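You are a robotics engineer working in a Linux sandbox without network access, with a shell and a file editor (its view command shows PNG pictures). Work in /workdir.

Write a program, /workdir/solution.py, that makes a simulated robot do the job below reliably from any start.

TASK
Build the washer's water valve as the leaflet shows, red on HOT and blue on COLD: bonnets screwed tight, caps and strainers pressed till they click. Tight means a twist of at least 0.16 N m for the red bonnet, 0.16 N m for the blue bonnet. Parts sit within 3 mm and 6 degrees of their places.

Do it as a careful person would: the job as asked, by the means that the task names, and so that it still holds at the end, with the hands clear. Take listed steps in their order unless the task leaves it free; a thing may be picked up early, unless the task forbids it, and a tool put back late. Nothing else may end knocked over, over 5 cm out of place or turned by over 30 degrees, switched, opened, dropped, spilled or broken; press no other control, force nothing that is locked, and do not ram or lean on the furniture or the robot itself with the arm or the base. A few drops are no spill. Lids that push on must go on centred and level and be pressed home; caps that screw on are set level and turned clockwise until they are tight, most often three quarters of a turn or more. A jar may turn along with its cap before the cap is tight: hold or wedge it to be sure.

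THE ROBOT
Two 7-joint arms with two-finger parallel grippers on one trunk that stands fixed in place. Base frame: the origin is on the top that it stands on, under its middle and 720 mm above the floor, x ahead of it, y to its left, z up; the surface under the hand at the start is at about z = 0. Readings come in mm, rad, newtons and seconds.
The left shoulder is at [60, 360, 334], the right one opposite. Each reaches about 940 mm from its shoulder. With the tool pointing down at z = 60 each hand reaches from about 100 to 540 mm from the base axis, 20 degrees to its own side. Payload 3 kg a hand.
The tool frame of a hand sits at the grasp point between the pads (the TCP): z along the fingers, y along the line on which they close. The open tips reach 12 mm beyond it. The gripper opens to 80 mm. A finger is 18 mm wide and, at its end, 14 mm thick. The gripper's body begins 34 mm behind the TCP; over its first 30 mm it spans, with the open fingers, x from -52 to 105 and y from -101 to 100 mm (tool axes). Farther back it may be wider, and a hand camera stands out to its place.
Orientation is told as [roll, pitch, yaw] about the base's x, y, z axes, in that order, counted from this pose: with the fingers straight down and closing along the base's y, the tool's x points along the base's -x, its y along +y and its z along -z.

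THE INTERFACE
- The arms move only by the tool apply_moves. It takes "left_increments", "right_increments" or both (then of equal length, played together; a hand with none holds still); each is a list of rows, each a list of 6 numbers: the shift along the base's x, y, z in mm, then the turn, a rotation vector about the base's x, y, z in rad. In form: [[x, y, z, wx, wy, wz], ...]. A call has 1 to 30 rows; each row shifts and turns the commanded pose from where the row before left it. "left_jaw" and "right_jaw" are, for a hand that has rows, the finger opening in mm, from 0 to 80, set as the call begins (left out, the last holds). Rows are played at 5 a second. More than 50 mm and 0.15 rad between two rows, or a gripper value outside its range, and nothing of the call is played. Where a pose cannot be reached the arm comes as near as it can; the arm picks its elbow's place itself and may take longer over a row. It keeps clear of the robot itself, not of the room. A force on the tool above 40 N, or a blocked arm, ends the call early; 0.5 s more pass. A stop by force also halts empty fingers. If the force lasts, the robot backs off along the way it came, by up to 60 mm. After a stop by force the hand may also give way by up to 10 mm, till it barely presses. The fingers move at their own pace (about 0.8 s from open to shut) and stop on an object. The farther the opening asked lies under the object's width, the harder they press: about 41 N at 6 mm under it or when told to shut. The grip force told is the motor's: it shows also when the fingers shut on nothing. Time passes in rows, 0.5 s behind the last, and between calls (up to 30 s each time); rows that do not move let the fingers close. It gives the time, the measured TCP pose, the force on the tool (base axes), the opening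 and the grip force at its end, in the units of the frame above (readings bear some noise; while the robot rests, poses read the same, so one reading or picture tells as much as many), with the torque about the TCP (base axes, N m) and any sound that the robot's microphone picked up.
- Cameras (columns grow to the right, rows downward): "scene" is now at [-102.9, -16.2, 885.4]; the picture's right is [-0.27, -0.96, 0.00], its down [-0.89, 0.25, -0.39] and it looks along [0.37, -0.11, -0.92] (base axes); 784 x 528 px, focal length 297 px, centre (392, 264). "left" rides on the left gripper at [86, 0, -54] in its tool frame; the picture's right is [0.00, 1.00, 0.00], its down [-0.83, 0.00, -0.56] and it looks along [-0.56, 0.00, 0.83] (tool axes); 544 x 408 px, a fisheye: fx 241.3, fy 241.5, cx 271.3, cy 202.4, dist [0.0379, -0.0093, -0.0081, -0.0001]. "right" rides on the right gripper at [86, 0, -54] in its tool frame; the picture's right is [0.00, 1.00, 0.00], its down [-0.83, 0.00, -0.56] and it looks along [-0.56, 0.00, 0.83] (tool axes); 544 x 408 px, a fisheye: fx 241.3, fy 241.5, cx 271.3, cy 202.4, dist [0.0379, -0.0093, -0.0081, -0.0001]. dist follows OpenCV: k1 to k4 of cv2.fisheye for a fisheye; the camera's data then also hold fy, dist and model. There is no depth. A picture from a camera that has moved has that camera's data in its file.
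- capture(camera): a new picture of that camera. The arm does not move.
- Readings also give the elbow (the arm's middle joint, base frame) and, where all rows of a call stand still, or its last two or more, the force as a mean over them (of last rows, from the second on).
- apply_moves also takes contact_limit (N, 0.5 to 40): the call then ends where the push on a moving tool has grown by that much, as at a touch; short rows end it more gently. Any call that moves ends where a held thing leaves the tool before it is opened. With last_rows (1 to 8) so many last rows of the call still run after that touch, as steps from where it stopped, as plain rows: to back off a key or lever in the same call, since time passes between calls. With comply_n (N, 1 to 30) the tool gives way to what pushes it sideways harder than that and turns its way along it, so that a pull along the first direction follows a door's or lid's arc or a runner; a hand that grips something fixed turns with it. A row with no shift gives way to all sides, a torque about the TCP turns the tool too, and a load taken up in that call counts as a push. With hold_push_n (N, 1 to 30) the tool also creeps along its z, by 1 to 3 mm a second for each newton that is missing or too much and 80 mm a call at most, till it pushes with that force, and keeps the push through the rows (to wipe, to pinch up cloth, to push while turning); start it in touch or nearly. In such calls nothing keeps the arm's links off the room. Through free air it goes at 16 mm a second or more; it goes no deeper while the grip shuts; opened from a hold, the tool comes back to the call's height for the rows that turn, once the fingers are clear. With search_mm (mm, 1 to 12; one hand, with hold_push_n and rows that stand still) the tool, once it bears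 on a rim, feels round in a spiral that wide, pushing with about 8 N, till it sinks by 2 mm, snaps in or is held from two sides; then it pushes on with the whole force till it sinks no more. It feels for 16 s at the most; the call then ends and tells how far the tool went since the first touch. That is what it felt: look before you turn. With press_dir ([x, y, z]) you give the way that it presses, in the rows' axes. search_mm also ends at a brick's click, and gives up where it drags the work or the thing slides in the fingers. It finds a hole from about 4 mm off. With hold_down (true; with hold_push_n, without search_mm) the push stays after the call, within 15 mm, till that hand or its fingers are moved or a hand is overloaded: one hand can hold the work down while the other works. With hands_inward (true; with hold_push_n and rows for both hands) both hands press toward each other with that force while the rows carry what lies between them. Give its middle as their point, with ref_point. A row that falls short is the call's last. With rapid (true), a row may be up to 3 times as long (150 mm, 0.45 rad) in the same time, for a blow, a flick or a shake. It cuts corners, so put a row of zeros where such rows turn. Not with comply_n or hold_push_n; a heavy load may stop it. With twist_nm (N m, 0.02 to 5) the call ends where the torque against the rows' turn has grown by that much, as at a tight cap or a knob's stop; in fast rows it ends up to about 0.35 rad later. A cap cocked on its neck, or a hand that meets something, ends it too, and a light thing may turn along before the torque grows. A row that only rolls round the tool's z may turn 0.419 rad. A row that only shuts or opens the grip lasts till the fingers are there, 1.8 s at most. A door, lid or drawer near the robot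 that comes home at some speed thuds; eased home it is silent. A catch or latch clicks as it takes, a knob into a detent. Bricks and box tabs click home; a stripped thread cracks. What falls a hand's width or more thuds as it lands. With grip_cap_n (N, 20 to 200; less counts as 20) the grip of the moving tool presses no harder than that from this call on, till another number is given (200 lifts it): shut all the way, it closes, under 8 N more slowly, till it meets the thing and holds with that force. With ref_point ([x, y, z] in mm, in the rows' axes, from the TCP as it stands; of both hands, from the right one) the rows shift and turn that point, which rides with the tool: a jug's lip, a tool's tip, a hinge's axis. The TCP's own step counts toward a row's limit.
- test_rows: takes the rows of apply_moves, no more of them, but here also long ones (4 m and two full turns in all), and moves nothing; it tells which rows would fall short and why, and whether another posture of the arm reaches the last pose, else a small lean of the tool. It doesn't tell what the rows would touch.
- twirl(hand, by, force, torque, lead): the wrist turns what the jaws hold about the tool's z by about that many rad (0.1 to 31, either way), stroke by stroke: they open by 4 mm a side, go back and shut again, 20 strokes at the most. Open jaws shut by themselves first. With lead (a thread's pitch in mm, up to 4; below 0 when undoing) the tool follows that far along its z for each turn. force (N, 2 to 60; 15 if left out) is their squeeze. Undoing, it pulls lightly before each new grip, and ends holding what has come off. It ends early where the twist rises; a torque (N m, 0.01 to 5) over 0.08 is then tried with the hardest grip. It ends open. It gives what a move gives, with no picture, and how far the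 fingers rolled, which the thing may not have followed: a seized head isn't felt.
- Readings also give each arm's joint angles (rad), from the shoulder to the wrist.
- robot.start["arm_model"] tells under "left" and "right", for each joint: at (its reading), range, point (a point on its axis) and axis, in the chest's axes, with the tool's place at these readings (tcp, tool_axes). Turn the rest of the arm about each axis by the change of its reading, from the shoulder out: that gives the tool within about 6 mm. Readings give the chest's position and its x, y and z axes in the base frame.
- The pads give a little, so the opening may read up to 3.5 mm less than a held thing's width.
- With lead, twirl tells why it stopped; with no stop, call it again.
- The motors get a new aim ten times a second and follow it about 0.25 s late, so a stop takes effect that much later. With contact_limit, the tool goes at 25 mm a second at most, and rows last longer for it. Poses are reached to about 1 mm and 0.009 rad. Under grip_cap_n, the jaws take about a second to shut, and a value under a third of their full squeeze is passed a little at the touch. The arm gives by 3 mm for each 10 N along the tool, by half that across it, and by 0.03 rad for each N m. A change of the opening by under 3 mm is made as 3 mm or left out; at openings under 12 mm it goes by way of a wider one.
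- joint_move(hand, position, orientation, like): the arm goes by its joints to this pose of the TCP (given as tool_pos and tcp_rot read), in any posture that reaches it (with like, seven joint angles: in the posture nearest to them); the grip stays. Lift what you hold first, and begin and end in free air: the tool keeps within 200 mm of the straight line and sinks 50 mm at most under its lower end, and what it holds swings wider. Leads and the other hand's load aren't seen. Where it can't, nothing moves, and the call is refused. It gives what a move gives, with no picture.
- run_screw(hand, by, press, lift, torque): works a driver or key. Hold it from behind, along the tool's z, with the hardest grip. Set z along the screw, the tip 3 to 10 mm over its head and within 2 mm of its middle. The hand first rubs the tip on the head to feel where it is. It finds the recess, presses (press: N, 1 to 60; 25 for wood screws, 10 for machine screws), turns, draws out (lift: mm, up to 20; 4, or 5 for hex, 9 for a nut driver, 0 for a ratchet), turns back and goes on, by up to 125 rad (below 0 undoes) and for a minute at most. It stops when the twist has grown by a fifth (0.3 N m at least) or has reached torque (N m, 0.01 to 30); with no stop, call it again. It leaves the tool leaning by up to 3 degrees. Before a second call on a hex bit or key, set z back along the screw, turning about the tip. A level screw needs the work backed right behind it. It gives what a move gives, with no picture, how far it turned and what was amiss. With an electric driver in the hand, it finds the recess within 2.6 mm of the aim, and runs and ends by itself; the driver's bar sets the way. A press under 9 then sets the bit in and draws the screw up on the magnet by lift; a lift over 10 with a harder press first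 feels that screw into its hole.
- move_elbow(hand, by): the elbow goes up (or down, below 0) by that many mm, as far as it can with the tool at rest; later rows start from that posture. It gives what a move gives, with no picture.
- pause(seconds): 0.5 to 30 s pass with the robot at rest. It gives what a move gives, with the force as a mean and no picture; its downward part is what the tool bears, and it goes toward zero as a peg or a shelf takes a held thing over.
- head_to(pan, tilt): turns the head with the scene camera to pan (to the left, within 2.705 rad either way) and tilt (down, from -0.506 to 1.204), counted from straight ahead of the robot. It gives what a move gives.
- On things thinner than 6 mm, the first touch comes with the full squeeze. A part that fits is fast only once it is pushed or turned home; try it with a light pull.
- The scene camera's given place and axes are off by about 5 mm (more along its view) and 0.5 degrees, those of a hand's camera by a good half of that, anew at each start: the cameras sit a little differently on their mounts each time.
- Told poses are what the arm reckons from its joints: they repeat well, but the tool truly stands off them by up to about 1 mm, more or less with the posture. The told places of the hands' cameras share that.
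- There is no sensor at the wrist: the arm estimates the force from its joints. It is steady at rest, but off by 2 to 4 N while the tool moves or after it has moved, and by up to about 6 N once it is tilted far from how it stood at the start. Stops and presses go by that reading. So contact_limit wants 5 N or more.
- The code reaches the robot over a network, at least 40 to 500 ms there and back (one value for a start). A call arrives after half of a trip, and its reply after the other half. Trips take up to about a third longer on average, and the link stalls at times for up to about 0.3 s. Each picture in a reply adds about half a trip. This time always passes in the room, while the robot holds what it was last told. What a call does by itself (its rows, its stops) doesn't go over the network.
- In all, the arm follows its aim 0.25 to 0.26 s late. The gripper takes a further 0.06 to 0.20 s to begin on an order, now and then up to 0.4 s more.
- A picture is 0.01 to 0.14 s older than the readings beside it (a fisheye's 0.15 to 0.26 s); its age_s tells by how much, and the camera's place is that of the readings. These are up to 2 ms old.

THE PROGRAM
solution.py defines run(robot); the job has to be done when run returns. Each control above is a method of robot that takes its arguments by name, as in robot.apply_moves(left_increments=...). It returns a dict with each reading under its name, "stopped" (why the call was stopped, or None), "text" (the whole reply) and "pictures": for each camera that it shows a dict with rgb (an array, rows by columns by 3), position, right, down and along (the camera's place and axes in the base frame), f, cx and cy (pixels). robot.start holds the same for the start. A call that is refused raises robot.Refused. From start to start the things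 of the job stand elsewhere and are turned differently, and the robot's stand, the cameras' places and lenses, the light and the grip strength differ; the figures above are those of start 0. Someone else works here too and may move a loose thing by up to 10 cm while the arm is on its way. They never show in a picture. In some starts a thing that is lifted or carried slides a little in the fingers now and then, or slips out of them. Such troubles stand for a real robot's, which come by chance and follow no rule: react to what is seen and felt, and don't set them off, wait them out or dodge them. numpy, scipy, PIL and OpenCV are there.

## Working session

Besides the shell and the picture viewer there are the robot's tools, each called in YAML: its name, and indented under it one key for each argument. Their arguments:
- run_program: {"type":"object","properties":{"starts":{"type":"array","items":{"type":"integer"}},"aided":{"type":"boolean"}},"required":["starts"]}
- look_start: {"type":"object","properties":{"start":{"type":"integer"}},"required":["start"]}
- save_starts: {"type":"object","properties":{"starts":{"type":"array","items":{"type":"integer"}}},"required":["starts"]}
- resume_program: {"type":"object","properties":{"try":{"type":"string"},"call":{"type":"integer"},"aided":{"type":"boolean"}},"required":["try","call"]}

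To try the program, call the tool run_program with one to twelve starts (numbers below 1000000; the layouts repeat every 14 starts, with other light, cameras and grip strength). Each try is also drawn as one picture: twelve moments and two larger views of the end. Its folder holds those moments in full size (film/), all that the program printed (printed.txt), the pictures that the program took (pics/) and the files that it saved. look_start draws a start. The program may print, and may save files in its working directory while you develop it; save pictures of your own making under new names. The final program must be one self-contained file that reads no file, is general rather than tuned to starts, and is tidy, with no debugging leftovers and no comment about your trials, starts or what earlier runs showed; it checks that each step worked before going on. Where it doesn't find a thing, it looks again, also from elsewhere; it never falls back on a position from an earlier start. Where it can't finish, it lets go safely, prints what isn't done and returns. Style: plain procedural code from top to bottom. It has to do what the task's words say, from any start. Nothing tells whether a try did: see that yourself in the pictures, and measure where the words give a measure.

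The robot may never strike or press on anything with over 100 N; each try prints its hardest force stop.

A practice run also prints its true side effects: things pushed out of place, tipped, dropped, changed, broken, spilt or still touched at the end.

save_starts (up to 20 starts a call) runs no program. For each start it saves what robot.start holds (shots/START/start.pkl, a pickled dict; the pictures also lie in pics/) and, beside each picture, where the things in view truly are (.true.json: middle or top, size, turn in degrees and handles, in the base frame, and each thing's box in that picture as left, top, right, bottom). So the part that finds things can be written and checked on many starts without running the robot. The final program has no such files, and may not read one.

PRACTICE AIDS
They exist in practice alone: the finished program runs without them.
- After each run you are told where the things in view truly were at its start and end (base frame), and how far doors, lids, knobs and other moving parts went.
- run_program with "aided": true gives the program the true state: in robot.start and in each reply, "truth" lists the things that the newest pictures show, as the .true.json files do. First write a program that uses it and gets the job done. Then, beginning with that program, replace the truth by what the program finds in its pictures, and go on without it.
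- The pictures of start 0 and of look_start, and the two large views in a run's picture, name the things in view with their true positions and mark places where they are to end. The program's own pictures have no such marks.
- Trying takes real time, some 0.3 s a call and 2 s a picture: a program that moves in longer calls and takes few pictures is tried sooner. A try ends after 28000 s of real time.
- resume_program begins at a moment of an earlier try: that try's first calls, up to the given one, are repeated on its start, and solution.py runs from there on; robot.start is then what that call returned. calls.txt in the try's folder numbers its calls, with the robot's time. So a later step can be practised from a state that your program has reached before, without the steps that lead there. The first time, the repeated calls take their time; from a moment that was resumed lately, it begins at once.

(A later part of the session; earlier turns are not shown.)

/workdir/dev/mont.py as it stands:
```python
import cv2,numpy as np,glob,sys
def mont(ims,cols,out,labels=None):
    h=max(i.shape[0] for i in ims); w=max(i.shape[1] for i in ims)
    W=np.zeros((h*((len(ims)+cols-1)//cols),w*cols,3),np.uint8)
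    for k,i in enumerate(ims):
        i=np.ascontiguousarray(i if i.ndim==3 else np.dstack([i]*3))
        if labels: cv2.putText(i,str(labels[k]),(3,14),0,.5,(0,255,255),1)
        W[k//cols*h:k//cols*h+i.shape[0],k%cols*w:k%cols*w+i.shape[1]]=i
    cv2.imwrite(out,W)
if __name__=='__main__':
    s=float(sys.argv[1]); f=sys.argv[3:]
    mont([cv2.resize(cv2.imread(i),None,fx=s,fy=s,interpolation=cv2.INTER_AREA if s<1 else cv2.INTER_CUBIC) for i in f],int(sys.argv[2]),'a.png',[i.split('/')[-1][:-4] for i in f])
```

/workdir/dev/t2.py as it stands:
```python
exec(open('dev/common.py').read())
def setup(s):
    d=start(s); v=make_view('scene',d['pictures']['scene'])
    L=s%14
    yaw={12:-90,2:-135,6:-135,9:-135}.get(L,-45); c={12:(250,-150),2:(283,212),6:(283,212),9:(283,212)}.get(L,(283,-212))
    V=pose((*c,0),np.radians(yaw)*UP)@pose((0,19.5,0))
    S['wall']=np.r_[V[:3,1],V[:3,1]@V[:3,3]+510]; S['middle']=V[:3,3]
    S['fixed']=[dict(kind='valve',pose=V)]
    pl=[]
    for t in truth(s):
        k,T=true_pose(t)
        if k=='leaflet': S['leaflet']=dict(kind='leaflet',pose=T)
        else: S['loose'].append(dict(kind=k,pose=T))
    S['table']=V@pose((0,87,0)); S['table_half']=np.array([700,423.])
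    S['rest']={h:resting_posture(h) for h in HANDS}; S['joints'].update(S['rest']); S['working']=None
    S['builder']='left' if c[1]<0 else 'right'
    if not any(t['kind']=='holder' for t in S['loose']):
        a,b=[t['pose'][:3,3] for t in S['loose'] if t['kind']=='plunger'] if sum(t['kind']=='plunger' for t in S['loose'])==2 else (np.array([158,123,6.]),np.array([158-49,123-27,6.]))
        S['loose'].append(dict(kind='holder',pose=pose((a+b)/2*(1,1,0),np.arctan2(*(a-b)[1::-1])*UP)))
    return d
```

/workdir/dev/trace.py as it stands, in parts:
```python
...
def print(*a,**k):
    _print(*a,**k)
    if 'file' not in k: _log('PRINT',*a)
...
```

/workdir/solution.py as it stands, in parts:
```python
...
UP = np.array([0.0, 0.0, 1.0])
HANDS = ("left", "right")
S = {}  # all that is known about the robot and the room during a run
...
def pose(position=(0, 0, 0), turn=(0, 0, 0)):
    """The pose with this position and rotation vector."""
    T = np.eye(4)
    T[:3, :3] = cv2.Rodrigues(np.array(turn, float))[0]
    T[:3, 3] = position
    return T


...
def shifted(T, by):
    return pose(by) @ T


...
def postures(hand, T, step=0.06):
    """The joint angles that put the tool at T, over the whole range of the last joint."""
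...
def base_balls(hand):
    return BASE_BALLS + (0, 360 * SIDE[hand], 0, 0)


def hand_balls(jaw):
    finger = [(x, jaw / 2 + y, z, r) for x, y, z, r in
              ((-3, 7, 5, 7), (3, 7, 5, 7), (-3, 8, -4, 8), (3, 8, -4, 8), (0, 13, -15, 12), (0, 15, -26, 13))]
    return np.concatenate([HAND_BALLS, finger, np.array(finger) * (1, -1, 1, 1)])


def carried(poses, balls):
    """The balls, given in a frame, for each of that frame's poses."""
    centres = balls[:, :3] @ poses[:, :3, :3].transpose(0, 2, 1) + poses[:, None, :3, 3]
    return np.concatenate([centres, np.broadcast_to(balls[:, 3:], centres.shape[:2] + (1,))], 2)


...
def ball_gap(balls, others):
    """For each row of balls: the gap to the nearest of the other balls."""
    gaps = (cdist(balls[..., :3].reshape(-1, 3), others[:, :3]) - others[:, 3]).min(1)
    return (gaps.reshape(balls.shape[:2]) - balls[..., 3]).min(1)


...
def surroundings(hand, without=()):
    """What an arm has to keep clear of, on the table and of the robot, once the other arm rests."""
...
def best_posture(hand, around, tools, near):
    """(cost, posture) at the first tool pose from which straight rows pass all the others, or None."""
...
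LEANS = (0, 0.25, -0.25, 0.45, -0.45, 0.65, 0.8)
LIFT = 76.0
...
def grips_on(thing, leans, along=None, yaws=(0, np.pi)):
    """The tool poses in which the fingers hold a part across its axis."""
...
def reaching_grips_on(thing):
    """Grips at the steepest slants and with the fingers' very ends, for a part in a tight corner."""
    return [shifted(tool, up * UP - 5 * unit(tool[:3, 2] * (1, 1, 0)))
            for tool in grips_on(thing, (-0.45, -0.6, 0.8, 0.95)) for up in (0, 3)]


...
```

run_program:
  starts: [700,701,702,703,704,705,706,707,708,709,711,712]

```text
start 700: the program ran to its end; ended at 897 s after 390 calls; force stops 0; side effects: none; picture: runs/019_start700/film.png
truly, at the start (base frame, mm): black diaphragm middle [291.0, 65.0, 9.0], turned 116.0 degrees; steel plunger middle [439.0, -285.0, 32.0], turned -71.0 degrees; solenoid coil middle [64.0, 111.0, 17.0], turned 143.0 degrees; black diaphragm middle [557.0, -402.0, 9.0], turned 101.0 degrees; steel plunger middle [457.0, -338.0, 32.0], turned -71.0 degrees; solenoid coil middle [500.0, -190.0, 17.0], turned 43.0 degrees; red bonnet middle [433.0, -474.0, 16.0], turned 176.0 degrees; red coil cap middle [-51.0, -156.0, 13.0], turned -168.0 degrees; inlet strainer middle [409.0, -188.0, 14.0], turned 11.0 degrees; blue bonnet middle [404.0, -52.0, 16.0], turned 71.0 degrees; blue coil cap middle [282.0, -372.0, 13.0], turned -149.0 degrees; inlet strainer middle [542.0, -455.0, 14.0], turned -135.0 degrees; leaflet middle [568.0, 10.0, 133.0], turned -49.0 degrees; plunger holder middle [448.0, -311.0, 11.0], turned -71.0 degrees
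truly, at the end (base frame, mm): solenoid coil middle [329.0, -223.0, 75.0], turned -46.0 degrees; solenoid coil middle [272.0, -167.0, 75.0], turned -45.0 degrees; red bonnet middle [267.0, -171.0, 72.0], turned -60.0 degrees; red coil cap middle [267.0, -171.0, 106.0], turned -154.0 degrees; inlet strainer middle [228.0, -211.0, 42.0], turned -4.0 degrees; blue bonnet middle [324.0, -228.0, 72.0], turned -57.0 degrees; blue coil cap middle [324.0, -228.0, 106.0], turned -148.0 degrees; inlet strainer middle [284.0, -267.0, 42.0], turned 149.0 degrees; leaflet middle [568.0, 10.0, 133.0], turned -49.0 degrees
The valve is built.

start 701: the program ran to its end; ended at 988 s after 465 calls; force stops 0; side effects: none; picture: runs/019_start701/film.png
truly, at the start (base frame, mm): black diaphragm middle [400.0, -85.0, 9.0], turned -67.0 degrees; steel plunger middle [368.0, -361.0, 32.0], turned -43.0 degrees; solenoid coil middle [251.0, -370.0, 17.0], turned -74.0 degrees; black diaphragm middle [565.0, -235.0, 9.0], turned -162.0 degrees; steel plunger middle [409.0, -399.0, 32.0], turned -43.0 degrees; solenoid coil middle [529.0, -351.0, 17.0], turned 140.0 degrees; red bonnet middle [342.0, -487.0, 16.0], turned 177.0 degrees; red coil cap middle [114.0, -128.0, 13.0], turned -97.0 degrees; inlet strainer middle [145.0, 0.0, 14.0], turned 170.0 degrees; blue bonnet middle [124.0, -231.0, 16.0], turned 153.0 degrees; blue coil cap middle [626.0, -397.0, 13.0], turned -140.0 degrees; inlet strainer middle [603.0, -468.0, 14.0], turned 118.0 degrees; leaflet middle [543.0, 15.0, 133.0], turned -49.0 degrees; plunger holder middle [389.0, -380.0, 11.0], turned -43.0 degrees
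truly, at the end (base frame, mm): solenoid coil middle [272.0, -166.0, 75.0], turned -44.0 degrees; solenoid coil middle [329.0, -223.0, 75.0], turned -46.0 degrees; red bonnet middle [267.0, -171.0, 72.0], turned -72.0 degrees; red coil cap middle [267.0, -171.0, 106.0], turned -93.0 degrees; inlet strainer middle [228.0, -211.0, 42.0], turned 172.0 degrees; blue bonnet middle [324.0, -228.0, 72.0], turned -24.0 degrees; blue coil cap middle [324.0, -228.0, 106.0], turned -125.0 degrees; inlet strainer middle [284.0, -267.0, 42.0], turned 47.0 degrees; leaflet middle [543.0, 15.0, 133.0], turned -49.0 degrees
the diaphragm slipped out of the fingers; trying again
the fingers do not feel the diaphragm where it was seen; trying again
The valve is built.

start 702: the program ran to its end; ended at 916 s after 425 calls; force stops 0; side effects: none; picture: runs/019_start702/film.png
truly, at the start (base frame, mm): black diaphragm middle [334.0, 119.0, 9.0], turned -174.0 degrees; steel plunger middle [158.0, 123.0, 32.0], turned -151.0 degrees; solenoid coil middle [543.0, 276.0, 17.0], turned -162.0 degrees; black diaphragm middle [58.0, -131.0, 9.0], turned -154.0 degrees; steel plunger middle [109.0, 96.0, 32.0], turned -151.0 degrees; solenoid coil middle [205.0, 384.0, 17.0], turned -105.0 degrees; red bonnet middle [260.0, -11.0, 16.0], turned 98.0 degrees; red coil cap middle [623.0, 438.0, 13.0], turned -123.0 degrees; inlet strainer middle [485.0, 401.0, 14.0], turned -129.0 degrees; blue bonnet middle [373.0, 351.0, 16.0], turned 176.0 degrees; blue coil cap middle [155.0, -58.0, 13.0], turned 15.0 degrees; inlet strainer middle [328.0, 18.0, 14.0], turned -25.0 degrees; leaflet middle [600.0, 59.0, 133.0], turned -140.0 degrees; plunger holder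 middle [133.0, 109.0, 11.0], turned -151.0 degrees
truly, at the end (base frame, mm): solenoid coil middle [272.0, 166.0, 75.0], turned -136.0 degrees; solenoid coil middle [328.0, 223.0, 75.0], turned -136.0 degrees; red bonnet middle [324.0, 228.0, 72.0], turned 0.0 degrees; red coil cap middle [324.0, 228.0, 106.0], turned -125.0 degrees; inlet strainer middle [228.0, 211.0, 42.0], turned -20.0 degrees; blue bonnet middle [267.0, 171.0, 72.0], turned 77.0 degrees; blue coil cap middle [267.0, 171.0, 106.0], turned 0.0 degrees; inlet strainer middle [284.0, 267.0, 42.0], turned 96.0 degrees
The valve is built.

start 703: the program ran to its end; ended at 1327 s after 531 calls; force stops 0; side effects: none; picture: runs/019_start703/film.png
truly, at the start (base frame, mm): black diaphragm middle [295.0, 10.0, 9.0], turned 167.0 degrees; steel plunger middle [462.0, -249.0, 32.0], turned -12.0 degrees; solenoid coil middle [183.0, 0.0, 17.0], turned 175.0 degrees; black diaphragm middle [350.0, -365.0, 9.0], turned -18.0 degrees; steel plunger middle [517.0, -260.0, 32.0], turned -12.0 degrees; solenoid coil middle [635.0, -428.0, 17.0], turned 180.0 degrees; red bonnet middle [530.0, -519.0, 16.0], turned -38.0 degrees; red coil cap middle [155.0, -138.0, 13.0], turned -91.0 degrees; inlet strainer middle [141.0, -265.0, 14.0], turned 69.0 degrees; blue bonnet middle [44.0, -162.0, 16.0], turned -149.0 degrees; blue coil cap middle [269.0, -553.0, 13.0], turned 74.0 degrees; inlet strainer middle [422.0, -311.0, 14.0], turned -113.0 degrees; leaflet middle [603.0, -57.0, 133.0], turned -32.0 degrees; plunger holder middle [489.0, -255.0, 11.0], turned -12.0 degrees
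truly, at the end (base frame, mm): solenoid coil middle [272.0, -167.0, 75.0], turned -45.0 degrees; solenoid coil middle [328.0, -223.0, 75.0], turned -45.0 degrees; red bonnet middle [267.0, -171.0, 72.0], turned -79.0 degrees; red coil cap middle [267.0, -171.0, 106.0], turned -106.0 degrees; inlet strainer middle [284.0, -267.0, 42.0], turned 52.0 degrees; blue bonnet middle [324.0, -228.0, 72.0], turned -104.0 degrees; blue coil cap middle [324.0, -228.0, 106.0], turned -32.0 degrees; inlet strainer middle [228.0, -211.0, 42.0], turned 175.0 degrees
the coil slipped out of the fingers; trying again
the coil slipped out of the fingers; trying again
The valve is built.

start 704: the program ran to its end; ended at 951 s after 438 calls; force stops 0; side effects: none; picture: runs/019_start704/film.png
truly, at the start (base frame, mm): black diaphragm middle [100.0, -44.0, 9.0], turned -173.0 degrees; steel plunger middle [450.0, -331.0, 32.0], turned -9.0 degrees; solenoid coil middle [253.0, 52.0, 17.0], turned 0.0 degrees; black diaphragm middle [603.0, -425.0, 9.0], turned 23.0 degrees; steel plunger middle [505.0, -339.0, 32.0], turned -9.0 degrees; solenoid coil middle [430.0, -103.0, 17.0], turned -144.0 degrees; red bonnet middle [261.0, -521.0, 16.0], turned -90.0 degrees; red coil cap middle [302.0, -98.0, 13.0], turned 52.0 degrees; inlet strainer middle [179.0, -316.0, 14.0], turned 141.0 degrees; blue bonnet middle [141.0, 112.0, 16.0], turned 38.0 degrees; blue coil cap middle [442.0, -496.0, 13.0], turned -151.0 degrees; inlet strainer middle [230.0, -369.0, 14.0], turned 85.0 degrees; leaflet middle [552.0, 8.0, 133.0], turned -40.0 degrees; plunger holder middle [478.0, -335.0, 11.0], turned -9.0 degrees
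truly, at the end (base frame, mm): solenoid coil middle [273.0, -167.0, 75.0], turned -46.0 degrees; solenoid coil middle [329.0, -223.0, 75.0], turned -45.0 degrees; red bonnet middle [267.0, -171.0, 72.0], turned -26.0 degrees; red coil cap middle [267.0, -171.0, 106.0], turned 52.0 degrees; inlet strainer middle [228.0, -211.0, 42.0], turned 172.0 degrees; blue bonnet middle [324.0, -228.0, 72.0], turned 95.0 degrees; blue coil cap middle [324.0, -228.0, 106.0], turned -136.0 degrees; inlet strainer middle [284.0, -267.0, 42.0], turned 130.0 degrees; leaflet middle [552.0, 8.0, 133.0], turned -40.0 degrees
The valve is built.

start 705: the program ran to its end; ended at 961 s after 377 calls; force stops 0; side effects: none; picture: runs/019_start705/film.png
truly, at the start (base frame, mm): black diaphragm middle [169.0, 48.0, 9.0], turned -45.0 degrees; steel plunger middle [409.0, -302.0, 32.0], turned -39.0 degrees; solenoid coil middle [247.0, -38.0, 17.0], turned 111.0 degrees; black diaphragm middle [665.0, -274.0, 9.0], turned 87.0 degrees; steel plunger middle [452.0, -338.0, 32.0], turned -39.0 degrees; solenoid coil middle [421.0, -178.0, 17.0], turned 107.0 degrees; red bonnet middle [431.0, -497.0, 16.0], turned -67.0 degrees; red coil cap middle [333.0, -115.0, 13.0], turned -164.0 degrees; inlet strainer middle [95.0, -45.0, 14.0], turned 121.0 degrees; blue bonnet middle [238.0, 100.0, 16.0], turned 33.0 degrees; blue coil cap middle [373.0, -363.0, 13.0], turned -84.0 degrees; inlet strainer middle [514.0, -326.0, 14.0], turned 44.0 degrees; leaflet middle [558.0, 2.0, 133.0], turned -29.0 degrees; plunger holder middle [430.0, -320.0, 11.0], turned -39.0 degrees
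truly, at the end (base frame, mm): solenoid coil middle [272.0, -167.0, 75.0], turned -46.0 degrees; solenoid coil middle [328.0, -224.0, 75.0], turned -45.0 degrees; red bonnet middle [267.0, -171.0, 72.0], turned -44.0 degrees; red coil cap middle [267.0, -171.0, 106.0], turned -165.0 degrees; inlet strainer middle [228.0, -211.0, 42.0], turned -179.0 degrees; blue bonnet middle [324.0, -228.0, 72.0], turned 47.0 degrees; blue coil cap middle [324.0, -228.0, 106.0], turned -83.0 degrees; inlet strainer middle [284.0, -267.0, 42.0], turned -61.0 degrees
The valve is built.

start 706: the program ran to its end; ended at 1006 s after 449 calls; force stops 0; side effects: none; picture: runs/019_start706/film.png
truly, at the start (base frame, mm): black diaphragm middle [451.0, 266.0, 9.0], turned -8.0 degrees; steel plunger middle [146.0, 74.0, 32.0], turned -162.0 degrees; solenoid coil middle [516.0, 402.0, 17.0], turned -87.0 degrees; black diaphragm middle [395.0, 98.0, 9.0], turned 113.0 degrees; steel plunger middle [93.0, 58.0, 32.0], turned -162.0 degrees; solenoid coil middle [374.0, 340.0, 17.0], turned 98.0 degrees; red bonnet middle [73.0, 218.0, 16.0], turned 76.0 degrees; red coil cap middle [390.0, 418.0, 13.0], turned 3.0 degrees; inlet strainer middle [218.0, 262.0, 14.0], turned 173.0 degrees; blue bonnet middle [634.0, 345.0, 16.0], turned -19.0 degrees; blue coil cap middle [-93.0, 175.0, 13.0], turned 71.0 degrees; inlet strainer middle [50.0, -75.0, 14.0], turned -106.0 degrees; leaflet middle [568.0, -8.0, 133.0], turned -144.0 degrees; plunger holder middle [119.0, 66.0, 11.0], turned -162.0 degrees
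truly, at the end (base frame, mm): solenoid coil middle [272.0, 166.0, 75.0], turned -135.0 degrees; solenoid coil middle [328.0, 224.0, 75.0], turned -135.0 degrees; red bonnet middle [324.0, 228.0, 72.0], turned 64.0 degrees; red coil cap middle [324.0, 228.0, 106.0], turned 2.0 degrees; inlet strainer middle [284.0, 267.0, 42.0], turned 159.0 degrees; blue bonnet middle [267.0, 171.0, 72.0], turned 33.0 degrees; blue coil cap middle [267.0, 171.0, 106.0], turned 75.0 degrees; inlet strainer middle [228.0, 211.0, 42.0], turned 134.0 degrees
The valve is built.

start 707: the program ran to its end; ended at 798 s after 359 calls; force stops 0; side effects: none; picture: runs/019_start707/film.png
truly, at the start (base frame, mm): black diaphragm middle [96.0, -107.0, 9.0], turned 16.0 degrees; steel plunger middle [395.0, -381.0, 32.0], turned -63.0 degrees; solenoid coil middle [140.0, 137.0, 17.0], turned 110.0 degrees; black diaphragm middle [478.0, -342.0, 9.0], turned 119.0 degrees; steel plunger middle [420.0, -431.0, 32.0], turned -63.0 degrees; solenoid coil middle [353.0, -97.0, 17.0], turned 162.0 degrees; red bonnet middle [653.0, -357.0, 16.0], turned -75.0 degrees; red coil cap middle [176.0, -264.0, 13.0], turned 41.0 degrees; inlet strainer middle [274.0, -87.0, 14.0], turned -132.0 degrees; blue bonnet middle [244.0, -29.0, 16.0], turned -103.0 degrees; blue coil cap middle [120.0, -191.0, 13.0], turned 29.0 degrees; inlet strainer middle [308.0, -323.0, 14.0], turned 55.0 degrees; leaflet middle [499.0, 28.0, 133.0], turned -43.0 degrees; plunger holder middle [407.0, -406.0, 11.0], turned -63.0 degrees
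truly, at the end (base frame, mm): solenoid coil middle [328.0, -223.0, 75.0], turned -46.0 degrees; solenoid coil middle [272.0, -167.0, 75.0], turned -45.0 degrees; red bonnet middle [267.0, -171.0, 72.0], turned -8.0 degrees; red coil cap middle [267.0, -171.0, 106.0], turned 70.0 degrees; inlet strainer middle [228.0, -211.0, 42.0], turned -160.0 degrees; blue bonnet middle [324.0, -228.0, 72.0], turned -40.0 degrees; blue coil cap middle [324.0, -228.0, 106.0], turned 29.0 degrees; inlet strainer middle [284.0, -267.0, 42.0], turned 71.0 degrees; leaflet middle [499.0, 28.0, 133.0], turned -43.0 degrees
The valve is built.

start 708: the program ran to its end; ended at 1272 s after 567 calls; force stops 0; side effects: none; picture: runs/019_start708/film.png
truly, at the start (base frame, mm): black diaphragm middle [243.0, -9.0, 9.0], turned 79.0 degrees; steel plunger middle [420.0, -183.0, 32.0], turned -37.0 degrees; solenoid coil middle [153.0, 106.0, 17.0], turned -163.0 degrees; black diaphragm middle [337.0, -101.0, 9.0], turned 15.0 degrees; steel plunger middle [465.0, -216.0, 32.0], turned -37.0 degrees; solenoid coil middle [293.0, -401.0, 17.0], turned 91.0 degrees; red bonnet middle [585.0, -424.0, 16.0], turned -2.0 degrees; red coil cap middle [290.0, -61.0, 13.0], turned 66.0 degrees; inlet strainer middle [107.0, 43.0, 14.0], turned 60.0 degrees; blue bonnet middle [140.0, -82.0, 16.0], turned 71.0 degrees; blue coil cap middle [558.0, -227.0, 13.0], turned -96.0 degrees; inlet strainer middle [668.0, -292.0, 14.0], turned 3.0 degrees; leaflet middle [577.0, -17.0, 133.0], turned -47.0 degrees; plunger holder middle [442.0, -199.0, 11.0], turned -37.0 degrees
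truly, at the end (base frame, mm): solenoid coil middle [328.0, -223.0, 75.0], turned -45.0 degrees; solenoid coil middle [273.0, -167.0, 75.0], turned -46.0 degrees; red bonnet middle [267.0, -171.0, 72.0], turned -60.0 degrees; red coil cap middle [267.0, -171.0, 106.0], turned 51.0 degrees; inlet strainer middle [228.0, -211.0, 42.0], turned 115.0 degrees; blue bonnet middle [324.0, -228.0, 72.0], turned -17.0 degrees; blue coil cap middle [324.0, -228.0, 106.0], turned -111.0 degrees; inlet strainer middle [284.0, -267.0, 42.0], turned 21.0 degrees
the fingers do not feel the diaphragm where it was seen; trying again
the hand is stopped on its way down to the blue bonnet; trying again
the coil does not sit right; trying again
the fingers do not feel the strainer where it was seen; trying again
the fingers do not feel the strainer where it was seen; trying again
the fingers do not feel the strainer where it was seen; trying again
the fingers do not feel the strainer where it was seen; trying again
the fingers do not feel the strainer where it was seen; trying again
The valve is built.

start 709: the program ran to its end; ended at 1104 s after 437 calls; force stops 1, the hardest at 48 N; side effects: none; picture: runs/019_start709/film.png
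truly, at the start (base frame, mm): black diaphragm middle [605.0, 310.0, 9.0], turned -116.0 degrees; steel plunger middle [246.0, 9.0, 32.0], turned -149.0 degrees; solenoid coil middle [207.0, 286.0, 17.0], turned -61.0 degrees; black diaphragm middle [28.0, -114.0, 9.0], turned 79.0 degrees; steel plunger middle [199.0, -20.0, 32.0], turned -149.0 degrees; solenoid coil middle [426.0, 286.0, 17.0], turned 118.0 degrees; red bonnet middle [351.0, 80.0, 16.0], turned 171.0 degrees; red coil cap middle [379.0, 353.0, 13.0], turned -146.0 degrees; inlet strainer middle [353.0, 440.0, 14.0], turned -152.0 degrees; blue bonnet middle [501.0, 252.0, 16.0], turned 89.0 degrees; blue coil cap middle [415.0, 159.0, 13.0], turned 154.0 degrees; inlet strainer middle [338.0, -99.0, 14.0], turned 175.0 degrees; leaflet middle [572.0, 41.0, 133.0], turned -143.0 degrees; plunger holder middle [222.0, -6.0, 11.0], turned -149.0 degrees
truly, at the end (base frame, mm): solenoid coil middle [329.0, 223.0, 75.0], turned -136.0 degrees; solenoid coil middle [272.0, 166.0, 75.0], turned -135.0 degrees; red bonnet middle [324.0, 228.0, 72.0], turned 17.0 degrees; red coil cap middle [324.0, 228.0, 106.0], turned -147.0 degrees; inlet strainer middle [228.0, 211.0, 42.0], turned -44.0 degrees; blue bonnet middle [267.0, 171.0, 72.0], turned 67.0 degrees; blue coil cap middle [267.0, 171.0, 106.0], turned 155.0 degrees; inlet strainer middle [284.0, 267.0, 42.0], turned -139.0 degrees; plunger holder middle [222.0, -6.0, 11.0], turned -149.0 degrees
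the fingers do not feel the blue bonnet where it was seen; trying again
The valve is built.

start 711: the program ran to its end; ended at 965 s after 464 calls; force stops 0; side effects: none; picture: runs/019_start711/film.png
truly, at the start (base frame, mm): black diaphragm middle [258.0, 45.0, 9.0], turned -151.0 degrees; steel plunger middle [420.0, -151.0, 32.0], turned -67.0 degrees; solenoid coil middle [348.0, -353.0, 17.0], turned 20.0 degrees; black diaphragm middle [560.0, -262.0, 9.0], turned 152.0 degrees; steel plunger middle [443.0, -202.0, 32.0], turned -67.0 degrees; solenoid coil middle [88.0, -234.0, 17.0], turned 11.0 degrees; red bonnet middle [442.0, -508.0, 16.0], turned -100.0 degrees; red coil cap middle [363.0, -99.0, 13.0], turned 20.0 degrees; inlet strainer middle [106.0, 0.0, 14.0], turned -130.0 degrees; blue bonnet middle [27.0, 153.0, 16.0], turned -44.0 degrees; inlet strainer middle [440.0, -357.0, 14.0], turned -111.0 degrees; leaflet middle [553.0, 9.0, 133.0], turned -51.0 degrees; plunger holder middle [431.0, -177.0, 11.0], turned -67.0 degrees
truly, at the end (base frame, mm): solenoid coil middle [272.0, -167.0, 75.0], turned -46.0 degrees; steel plunger middle [324.0, -227.0, 87.0], turned -60.0 degrees; solenoid coil middle [328.0, -224.0, 75.0], turned -46.0 degrees; red bonnet middle [267.0, -171.0, 72.0], turned -81.0 degrees; red coil cap middle [267.0, -171.0, 106.0], turned 20.0 degrees; inlet strainer middle [106.0, 0.0, 14.0], turned -130.0 degrees; blue bonnet middle [324.0, -228.0, 72.0], turned 1.0 degrees; blue coil cap middle [147.0, -437.0, 13.0], turned 136.0 degrees; inlet strainer middle [440.0, -357.0, 14.0], turned -111.0 degrees; leaflet middle [553.0, 9.0, 133.0], turned -51.0 degrees
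no hand can get at the blue cap; trying again
no hand can get at the blue cap; trying again
no hand can get at the blue cap; trying again
no hand can get at the blue cap; trying again
no hand can get at the blue cap; trying again
no hand can get at the blue cap; trying again
no hand can get at the blue cap; trying again
no hand can get at the blue cap; trying again
no hand can get at the blue cap; trying again
no hand can get at the blue cap; trying again
Stopped: the blue cap could not be fitted.
Not done: cap on the blue side, strainer on the red side, strainer on the blue side

start 712: the program ran to its end; ended at 931 s after 390 calls; force stops 0; side effects: none; picture: runs/019_start712/film.png
truly, at the start (base frame, mm): black diaphragm middle [395.0, 37.0, 9.0], turned -114.0 degrees; steel plunger middle [233.0, -312.0, 32.0], turned -77.0 degrees; solenoid coil middle [157.0, -9.0, 17.0], turned -21.0 degrees; black diaphragm middle [452.0, -470.0, 9.0], turned 64.0 degrees; steel plunger middle [246.0, -366.0, 32.0], turned -77.0 degrees; solenoid coil middle [405.0, -397.0, 17.0], turned 3.0 degrees; red bonnet middle [247.0, -512.0, 16.0], turned -123.0 degrees; red coil cap middle [351.0, -199.0, 13.0], turned 110.0 degrees; inlet strainer middle [367.0, 198.0, 14.0], turned -136.0 degrees; blue bonnet middle [177.0, 145.0, 16.0], turned -66.0 degrees; blue coil cap middle [129.0, -226.0, 13.0], turned 161.0 degrees; inlet strainer middle [99.0, -157.0, 14.0], turned -60.0 degrees; leaflet middle [561.0, -112.0, 133.0], turned -96.0 degrees; plunger holder middle [240.0, -339.0, 11.0], turned -77.0 degrees
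truly, at the end (base frame, mm): solenoid coil middle [274.0, -110.0, 75.0], turned -92.0 degrees; solenoid coil middle [275.0, -191.0, 75.0], turned -91.0 degrees; red bonnet middle [268.0, -110.0, 72.0], turned 23.0 degrees; red coil cap middle [268.0, -110.0, 106.0], turned 125.0 degrees; inlet strainer middle [212.0, -190.0, 42.0], turned -107.0 degrees; blue bonnet middle [268.0, -190.0, 72.0], turned 73.0 degrees; blue coil cap middle [268.0, -190.0, 106.0], turned 177.0 degrees; inlet strainer middle [212.0, -110.0, 42.0], turned -151.0 degrees
The valve is built.
```

```bash
cd /workdir; ls runs | tail -14; for d in runs/*; do s=${d##*start}; if [ $((s % 14)) = 11 ]; then echo $d; grep -h "blue cap" $d/log.txt 2>/dev/null | cut -c1-260 | head -8; fi; done; ls runs/019_start711 runs/019_start711/pics | head -40
```

```text
018_start572
018_start573
019_start700
019_start701
019_start702
019_start703
019_start704
019_start705
019_start706
019_start707
019_start708
019_start709
019_start711
019_start712
runs/013_start207
[ 42   86s] survey 48s [('coil', [90.0, -237.0], 15), ('blue bonnet', [30.0, 158.0], 9), ('holder', [430.0, -176.0], 3), ('plunger', [442.0, -202.0], 3), ('plunger', [419.0, -151.0], 8), ('diaphragm', [557.0, -261.0], 9), ('diaphragm', [256.0, 47.0], 7), ('red
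runs/015_start207
runs/016_start291
[ 41   94s] survey 71s [('blue bonnet', [28.0, 156.0], 9), ('coil', [89.0, -237.0], 18), ('diaphragm', [256.0, 45.0], 8), ('holder', [432.0, -176.0], 3), ('plunger', [443.0, -201.0], 3), ('plunger', [421.0, -150.0], 15), ('blue cap', [147.0, -440.0], 16), ('di
runs/019_start711
runs/019_start711:
calls.txt
film
film.png
pics
printed.txt
solution.py

runs/019_start711/pics:
000_left.json
000_left.png
000_right.json
000_right.png
000_scene.json
000_scene.png
012_scene.json
012_scene.png
017_right.json
017_right.png
021_right.json
021_right.png
125_right.json
125_right.png
133_left.json
133_left.png
137_left.json
137_left.png
141_left.json
141_left.png
144_left.json
144_left.png
149_left.json
149_left.png
161_left.json
161_left.png
170_left.json
170_left.png
173_left.json
173_left.png
184_left.json
```

View /workdir/runs/019_start711/film.png

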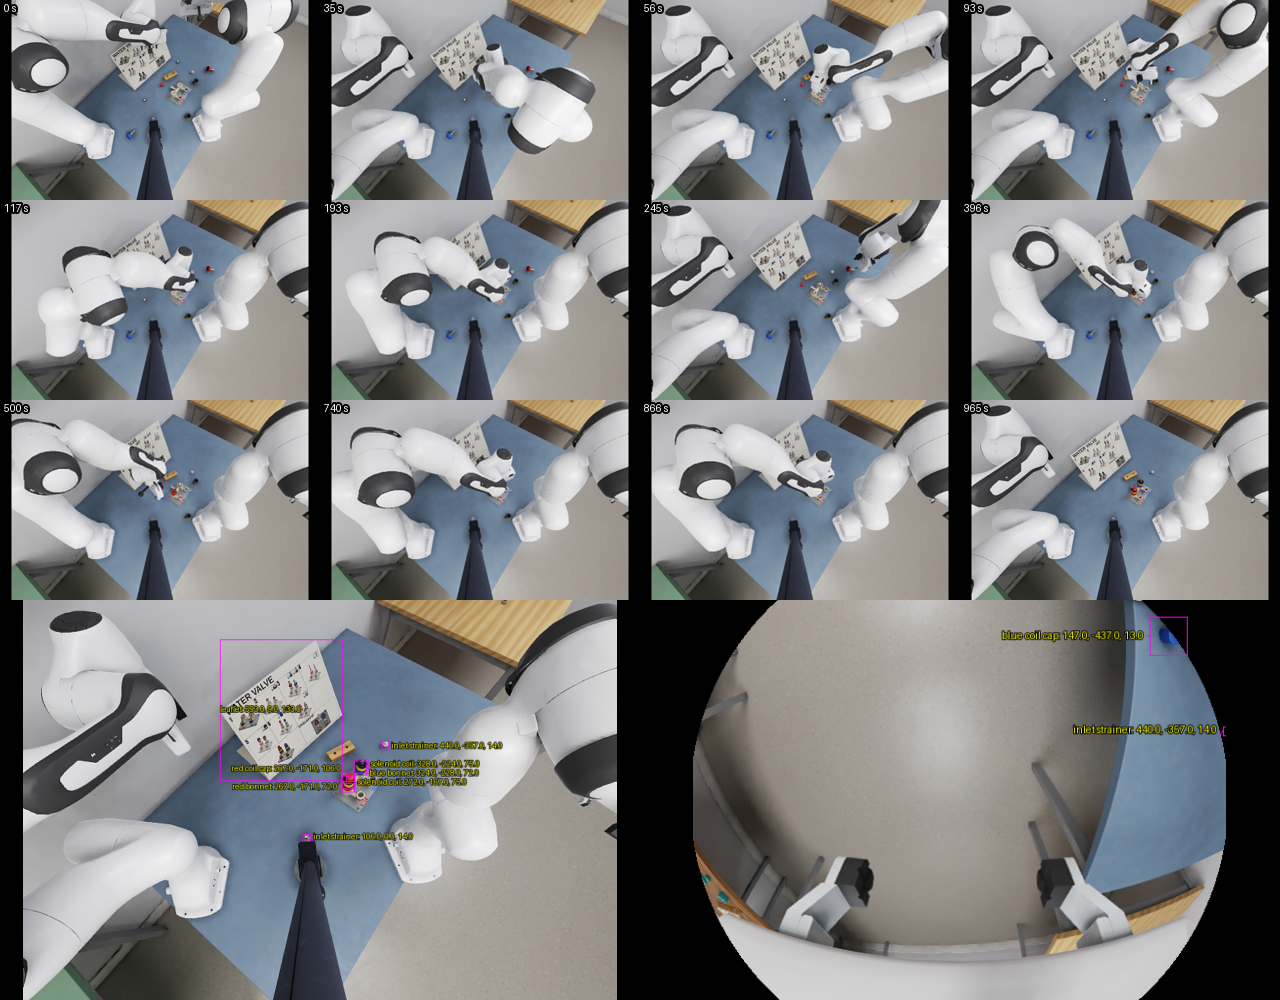

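```bash
cd /workdir; cat dev/guard.py | head -80; ls -t dev/e*.py; cat dev/e7.py | head -60; cat dev/common.py | head -50
```

```text
exec(open('dev/common.py').read())
import re,collections
D=[]; why=collections.Counter()
for f in sorted(glob.glob('runs/015*/guard.pkl')):
    for s in pickle.load(open(f,'rb')):
        m=re.search(r'\(row (\d+): (.*?); short by ([\d.]+) mm and ([\d.]+) rad',s['text'])
        if not m: why[s['text'][:60]]+=1; continue
        row,reason,short,rad=int(m[1]),m[2],float(m[3]),float(m[4]); why[(reason,row>3)]+=1
        if row<=3 or 'meet' not in reason or short>21 or rad>0.02: continue
        h=s['h']; T=shifted(s['Q'],-s['d']*(20*(row-3)-short))
        q=s['q0']; A=s['T0']
        for r in s['rows'][:3]:
            A=nudged(A,np.array(r)); q=follow(h,q,A,12)[0,-1]
        q=follow(h,q,T,8)[0,-1]
        D.append(dict(s,T=T,q=q,reason=reason,miss=np.linalg.norm(link_poses(h,q)[0,8,:3,3]-T[:3,3])))
if __name__=='__main__':
    for k,v in why.most_common(): print(k,v)
    R=collections.defaultdict(list)
    for s in D:
        h=s['h']; B=robot_balls(h,s['q'],s['jaw'])[0]; O=robot_balls(other(h),s['o'],80)[0]; best=None
        for nm,a,b in (('other',B[9:],O),('post',B[9:],POST_BALLS),('own',B[24:],B[:14])):
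            g=cdist(a[:,:3],b[:,:3])-a[:,3:]-b[:,3]; i,j=np.unravel_index(g.argmin(),g.shape); i+=len(B)-len(a)
            part='arm%d'%ARM_BALLS[i,0] if i<40 else 'palm' if i<70 else 'body' if i<86 else 'box' if i<94 else 'cam' if i<99 else 'finger'
            obst=('L%d'%ARM_BALLS[min(j,39),0]) if nm!='post' else ('foot' if j<2 else 'bracket' if j<12 else 'pole')
            if best is None or g.min()<best[0]: best=(g.min(),nm,obst,part)
        R[best[1:]+(s['reason'][-12:],)].append(best[0])
    for k in sorted(R): print(k,len(R[k]),np.percentile(R[k],[0,20,50,80,100]).round())
dev/e7.py
dev/e3.py
dev/e2.py
dev/e1.py
dev/e6.py
dev/ed.py
dev/e5.py
dev/e4.py
exec(open('dev/ed.py').read())
sub('src/70_choose.py','''a bonnet by its ring, a plunger end to end."""
    if is_lying(thing) and thing["kind"] == "plunger":
        return [[tool @ pose((side, 0, 0)) for tool in grips_on(thing, LEANS[:1], 26, (np.pi / 2, -np.pi / 2))
                 for side in (0, 8.5, -8.5)]]
''','''a bonnet by its ring, others end to end."""
    if is_lying(thing) and family(thing["kind"]) in ("plunger", "coil", "cap"):
        tools = grips_on(thing, LEANS[:3], middle_height(thing["kind"]), (np.pi / 2, -np.pi / 2))
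        return [[tool @ pose((side, 0, 0)) for tool in tools for side in (0, 8.5, -8.5)]]
''')
sub('dev/t39.py',"        t=c[0];","        if not c: continue\n        t=c[0];")
import sys,glob,json,pickle,time,os
sys.path.insert(0,'/workdir/dev')
from mont import mont
from scipy.optimize import least_squares
exec(''.join(open(f).read() for f in sorted(glob.glob('/workdir/src/*.py'))))
np.set_printoptions(precision=2,suppress=True,linewidth=170)
def start(s):
    d=pickle.load(open(f'/workdir/shots/{s}/start.pkl','rb'))
    S.clear(); S.update(aim={},working=None,joints={},tool={},jaw={},mount={},fixed=[],loose=[],held=None,clicked=False,barred=[],fell={},came={h:[] for h in HANDS}); note(d)
    return d
def truth(s):
    seen={}
    for c in ['scene','left','right']:
        for t in json.load(open(f'/workdir/shots/{s}/pics/000_{c}.true.json'))['things']: seen[(t['name'],tuple(t['centre']))]=t
    return list(seen.values())
NAMES={'black diaphragm':'diaphragm','steel plunger':'plunger','solenoid coil':'coil','red coil cap':'red cap','blue coil cap':'blue cap','inlet strainer':'strainer','plunger holder':'holder'}
def true_pose(t):
    k=NAMES.get(t['name'],t['name'])
    T=pose(t['centre'],np.radians(t['yaw'])*UP)@pose(turn=(0,np.radians(t['tilt']),0))@pose((0,-6.5 if k=='coil' else 0,-t['size'][2]/2))
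    return k,T
def loadpic(path):
    path=path.replace('.png','')
    c=json.load(open(path+'.json')); c['rgb']=cv2.imread(path+'.png')[:,:,::-1].copy(); return c
def bgr(v): return np.ascontiguousarray(v['rgb'][:,:,::-1].clip(0,255).astype(np.uint8))
def outline(im,m,col=(0,255,255)):
    cs,_=cv2.findContours(m.astype(np.uint8),cv2.RETR_LIST,cv2.CHAIN_APPROX_NONE); cv2.drawContours(im,cs,-1,col,1)
def site_of(kind,colour): return pose((SEAT_X[colour],*SITES[family(kind)][:2]))
STEPS=[(f"{colour} {part}" if part in ("bonnet", "cap") else part, colour) for part in ("diaphragm", "bonnet", "plunger", "coil", "cap", "strainer") for colour in SEAT_X]

def heading(T): return np.arctan2(-T[0, 1], T[1, 1])
```

```bash
cd /workdir; for d in runs/01[3-6]*; do s=${d##*start}; echo $d L$((s % 14)) $(tail -2 $d/printed.txt | cut -c1-100 | tr '\n' ' '); done
```

```text
runs/013_start196 L0 no free way for the left arm; trying again The valve is built.
runs/013_start198 L2 Stopped: the coil could not be fitted. Not done: coil on the red side, coil on the blue side, cap on the red side, cap on the blue side, st
runs/013_start199 L3 Stopped: the right arm does not take its planned way. Not done: diaphragm on the red side, diaphragm on the blue side, bonnet on the red side, bonnet on t
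runs/013_start201 L5 The valve is built.
runs/013_start202 L6 Stopped: the red bonnet could not be fitted. Not done: bonnet on the red side, bonnet on the blue side, plunger on the red side, plunger on the b
runs/013_start205 L9 Stopped: the coil could not be fitted. Not done: coil on the red side, coil on the blue side, cap on the red side, cap on the blue side, st
runs/013_start207 L11 Stopped: the coil could not be fitted. Not done: coil on the blue side, cap on the red side, cap on the blue side, strainer on the red side
runs/013_start208 L12 the plunger does not come to hand; trying again the plunger does not come to hand; trying again
runs/014_start202 L6 right hand would fall short: row 15, 16, 17, 18, 19, 20, 21, 22 (row 15: the arm would meet the robo dict_keys(['left', 'right']) ['stopped', 'text', 'clock', 'left_tool_pos', 'left_tcp_rot', 'left_ft_
runs/015_start196 L0
runs/015_start198 L2
runs/015_start202 L6
runs/015_start207 L11
runs/016_start281 L1 The valve is built.
runs/016_start282 L2 the blue bonnet slipped out of the fingers; trying again The valve is built.
runs/016_start283 L3 the strainer slipped out of the fingers; trying again The valve is built.
runs/016_start284 L4 the red bonnet slipped out of the fingers; trying again The valve is built.
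runs/016_start286 L6 the fingers do not feel the coil where it was seen; trying again The valve is built.
runs/016_start287 L7 The valve is built.
runs/016_start288 L8 the plunger does not come to hand; trying again the plunger does not come to hand; trying again
runs/016_start289 L9 the coil does not sit right; trying again The valve is built.
runs/016_start290 L10 The valve is built.
runs/016_start291 L11 Stopped: the coil could not be fitted. Not done: coil on the red side, coil on the blue side, cap on the red side, cap on the blue side, st
runs/016_start292 L12 The valve is built.
runs/016_start293 L13 the coil does not sit right; trying again The valve is built.
```

```bash
cd /workdir; cat > dev/t41.py <<'EOF'
exec(open('dev/t2.py').read())
setup(11); S['loose']=[]
for xy in [(147,-437),(146,-440)]:
  t=dict(kind='blue cap',pose=pose((*xy,0)))
  for hand in HANDS:
    around=surroundings(hand); S['working']=None
    for name,tools in (('std',grips_on(t,LEANS)),('reach',reaching_grips_on(t))):
        balls=carried(np.array(tools),hand_balls(46))
        a=ball_gap(balls,base_balls('right'))-10; b=ball_gap(balls,around['robot'])-10; c=(balls[...,2]-balls[...,3]).min(1)-1
        for k in np.argsort(-np.minimum(a,c))[:6]:
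            T=tools[k]; up=shifted(T,LIFT*UP)
            bp=best_posture(hand,around,[up,T],S['rest'][hand])
            print(hand,name,'lean %.2f'%np.arcsin(T[2,0]),'dir',T[:3,2],'base %.1f robot %.1f floor %.1f'%(a[k],b[k],c[k]),'n',len(postures(hand,T)),bp and bp[1])
EOF
python dev/t41.py; sed -n 1,80p runs/015_start207/solution.py | head -0; grep -n "def run" -A70 runs/015_start207/solution.py | tail -75
```

```text
left std lean -0.45 dir [-0.31  0.31 -0.9 ] base -17.6 robot -17.6 floor 10.9 n 0 None
left std lean -0.45 dir [-0.38  0.22 -0.9 ] base -19.0 robot -19.0 floor 10.9 n 0 None
left std lean -0.45 dir [-0.22  0.38 -0.9 ] base -19.9 robot -19.9 floor 10.9 n 0 None
left std lean -0.45 dir [-0.42  0.11 -0.9 ] base -20.4 robot -20.4 floor 10.9 n 0 None
left std lean -0.45 dir [-0.11  0.42 -0.9 ] base -20.5 robot -20.5 floor 10.9 n 0 None
left std lean -0.45 dir [-0.43  0.   -0.9 ] base -22.8 robot -22.8 floor 10.9 n 0 None
left reach lean -0.60 dir [-0.4   0.4  -0.83] base -1.7 robot -1.7 floor 7.0 n 0 None
left reach lean -0.60 dir [-0.4   0.4  -0.83] base -2.4 robot -2.4 floor 4.0 n 0 None
left reach lean -0.60 dir [-0.49  0.28 -0.83] base -3.2 robot -3.2 floor 7.0 n 0 None
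left reach lean 0.95 dir [-0.58  0.58 -0.58] base -3.6 robot -3.6 floor 9.9 n 0 None
left reach lean -0.60 dir [-0.49  0.28 -0.83] base -3.9 robot -3.9 floor 4.0 n 0 None
left reach lean 0.95 dir [-0.7   0.41 -0.58] base -4.3 robot -4.3 floor 9.9 n 0 None
right std lean -0.45 dir [-0.31  0.31 -0.9 ] base -17.6 robot 360.4 floor 10.9 n 51 None
right std lean -0.45 dir [-0.38  0.22 -0.9 ] base -19.0 robot 338.4 floor 10.9 n 45 None
right std lean -0.45 dir [-0.22  0.38 -0.9 ] base -19.9 robot 372.1 floor 10.9 n 55 None
right std lean -0.45 dir [-0.42  0.11 -0.9 ] base -20.4 robot 319.9 floor 10.9 n 44 None
right std lean -0.45 dir [-0.11  0.42 -0.9 ] base -20.5 robot 374.3 floor 10.9 n 58 None
right std lean -0.45 dir [-0.43  0.   -0.9 ] base -22.8 robot 306.9 floor 10.9 n 54 None
right reach lean -0.60 dir [-0.4   0.4  -0.83] base -1.7 robot 371.2 floor 7.0 n 22 None
right reach lean -0.60 dir [-0.4   0.4  -0.83] base -2.4 robot 371.3 floor 4.0 n 26 None
right reach lean -0.60 dir [-0.49  0.28 -0.83] base -3.2 robot 347.6 floor 7.0 n 18 None
right reach lean 0.95 dir [-0.58  0.58 -0.58] base -3.6 robot 378.8 floor 9.9 n 62 [-2.07 -1.13  1.77  2.85  0.89  1.71 -0.83]
right reach lean -0.60 dir [-0.49  0.28 -0.83] base -3.9 robot 347.8 floor 4.0 n 18 None
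right reach lean 0.95 dir [-0.7   0.41 -0.58] base -4.3 robot 359.3 floor 9.9 n 62 [-1.95 -0.91  1.75  2.89  0.74  1.49 -0.77]
left std lean -0.45 dir [-0.31  0.31 -0.9 ] base -16.1 robot -16.1 floor 10.9 n 0 None
left std lean -0.45 dir [-0.38  0.22 -0.9 ] base -18.0 robot -18.0 floor 10.9 n 0 None
left std lean -0.45 dir [-0.22  0.38 -0.9 ] base -18.5 robot -18.5 floor 10.9 n 0 None
left std lean -0.45 dir [-0.42  0.11 -0.9 ] base -19.2 robot -19.2 floor 10.9 n 0 None
left std lean -0.45 dir [-0.11  0.42 -0.9 ] base -19.3 robot -19.3 floor 10.9 n 0 None
left std lean 0.80 dir [ 0.    0.72 -0.7 ] base -21.9 robot -21.9 floor 11.2 n 0 None
left reach lean -0.60 dir [-0.4   0.4  -0.83] base -0.2 robot -0.2 floor 7.0 n 0 None
left reach lean -0.60 dir [-0.4   0.4  -0.83] base -0.9 robot -0.9 floor 4.0 n 0 None
left reach lean 0.95 dir [-0.58  0.58 -0.58] base -2.2 robot -2.2 floor 9.9 n 0 None
left reach lean -0.60 dir [-0.49  0.28 -0.83] base -2.2 robot -2.2 floor 7.0 n 0 None
left reach lean -0.60 dir [-0.49  0.28 -0.83] base -2.9 robot -2.9 floor 4.0 n 0 None
left reach lean 0.95 dir [-0.58  0.58 -0.58] base -2.9 robot -2.9 floor 6.9 n 0 None
right std lean -0.45 dir [-0.31  0.31 -0.9 ] base -16.1 robot 362.7 floor 10.9 n 52 None
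right std lean -0.45 dir [-0.38  0.22 -0.9 ] base -18.0 robot 340.7 floor 10.9 n 45 None
right std lean -0.45 dir [-0.22  0.38 -0.9 ] base -18.5 robot 374.8 floor 10.9 n 53 None
right std lean -0.45 dir [-0.42  0.11 -0.9 ] base -19.2 robot 322.3 floor 10.9 n 44 None
right std lean -0.45 dir [-0.11  0.42 -0.9 ] base -19.3 robot 377.0 floor 10.9 n 58 None
right std lean 0.80 dir [ 0.    0.72 -0.7 ] base -21.9 robot 367.5 floor 11.2 n 33 None
right reach lean -0.60 dir [-0.4   0.4  -0.83] base -0.2 robot 373.5 floor 7.0 n 22 None
right reach lean -0.60 dir [-0.4   0.4  -0.83] base -0.9 robot 373.6 floor 4.0 n 24 None
right reach lean 0.95 dir [-0.58  0.58 -0.58] base -2.2 robot 381.2 floor 9.9 n 62 [-2.13 -0.9   1.74  2.88  0.77  1.54 -0.71]
right reach lean -0.60 dir [-0.49  0.28 -0.83] base -2.2 robot 349.9 floor 7.0 n 16 None
right reach lean -0.60 dir [-0.49  0.28 -0.83] base -2.9 robot 350.1 floor 4.0 n 21 None
right reach lean 0.95 dir [-0.58  0.58 -0.58] base -2.9 robot 381.2 floor 6.9 n 62 [-2.12 -1.    1.77  2.86  0.84  1.61 -0.77]
1606:def run(robot):
1607-    S.clear()
1608-    S.update(robot=robot, joints={}, tool={}, aim={}, jaw={}, mount={}, fixed=[], loose=[], held=None, working=None,
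1609-             clicked=False, ceiling=0.0)
1610-    note(robot.start)
1611-    steps = [(f"{colour} {part}" if part in ("bonnet", "cap") else part, colour)
1612-             for part in ("diaphragm", "bonnet", "plunger", "coil", "cap", "strainer") for colour in SEAT_X]
1613-    try:
1614-        survey()
1615-        while steps:
1616-            install(*steps[0])
1617-            steps.pop(0)
1618-        park()
1619-        print("The valve is built.")
1620-    except (Trouble, robot.Refused) as trouble:
1621-        print(f"Stopped: {trouble}.")
1622-        print("Not done:", ", ".join(f"{family(kind)} on the {colour} side" for kind, colour in steps))
1623-
1624-import time,re,pickle
1625-class Stop(Exception): pass
1626-def calibrate_hand(hand): raise Stop
1627:def run(robot):
1628-    S.update(robot=robot, joints={}, tool={}, aim={}, jaw={}, mount={}, fixed=[], loose=[], held=None, working=None, clicked=False, ceiling=0.0)
1629-    note(robot.start)
1630-    try: survey()
1631-    except Stop: pass
1632-    rng=np.random.default_rng(int(1000*robot.start['pictures']['scene']['position'][2])); out=[]
1633-    side=np.sign(S['middle'][1])
1634-    for h,count in ((S['builder'],170),(other(S['builder']),110)):
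1635-      for jaw in (80,34):
1636-        go_above(h,[tool_pose((300,side*(100 if h==S['builder'] else 150),220),y) for y in ((0,) if jaw==80 else (np.pi/2,-np.pi/2))]); set_jaw(h,jaw)
1637-        T0=S['tool'][h].copy(); q0=S['joints'][h].copy()
1638-        for k in range(count//2):
1639-            c=np.array([(60,360*side),(0,0)][int(rng.random()<.35)],float)
1640-            a=rng.uniform(-1.9,1.9) if c[1]==0 else -side*rng.uniform(-.7,2.0)
1641-            d=np.array([np.cos(a),np.sin(a),0]); z=rng.choice([18,30,60,100,140])
1642-            lean=rng.choice([0,0,0,.25,-.25,.45,-.45,.75]); j7=rng.uniform(-3.2,1.6)
1643-            Q=tool_pose(np.r_[c,z]+d*290,0,lean)
1644-            dy=-(j7-q0[6])*SIDE[h]*rng.choice([1,-1])
1645-            dy=np.clip(dy,-2.9,2.9); Q=tool_pose(Q[:3,3],heading(T0)+dy,lean)
1646-            rows=[[0,0,0,0,0,dy],np.r_[Q[:3,3]+(220-z)*UP-T0[:3,3],0,0,0].tolist(),np.r_[0,0,z-220,lean*Q[:3,1]].tolist()]+[np.r_[-20*d,0,0,0].tolist()]*11
1647-            rows=[[float(x) for x in r] for r in rows]
1648-            try: r=robot.test_rows(**{h+'_increments':rows})
1649-            except robot.Refused as e: print(e); continue
1650-            out.append(dict(h=h,q0=q0,T0=T0,Q=Q,d=d,rows=rows,jaw=jaw,text=r['text'],o=S['joints'][other(h)].copy(),c=c))
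1651-        set_jaw(h,80)
1652-    pickle.dump(out,open('guard.pkl','wb'))
```

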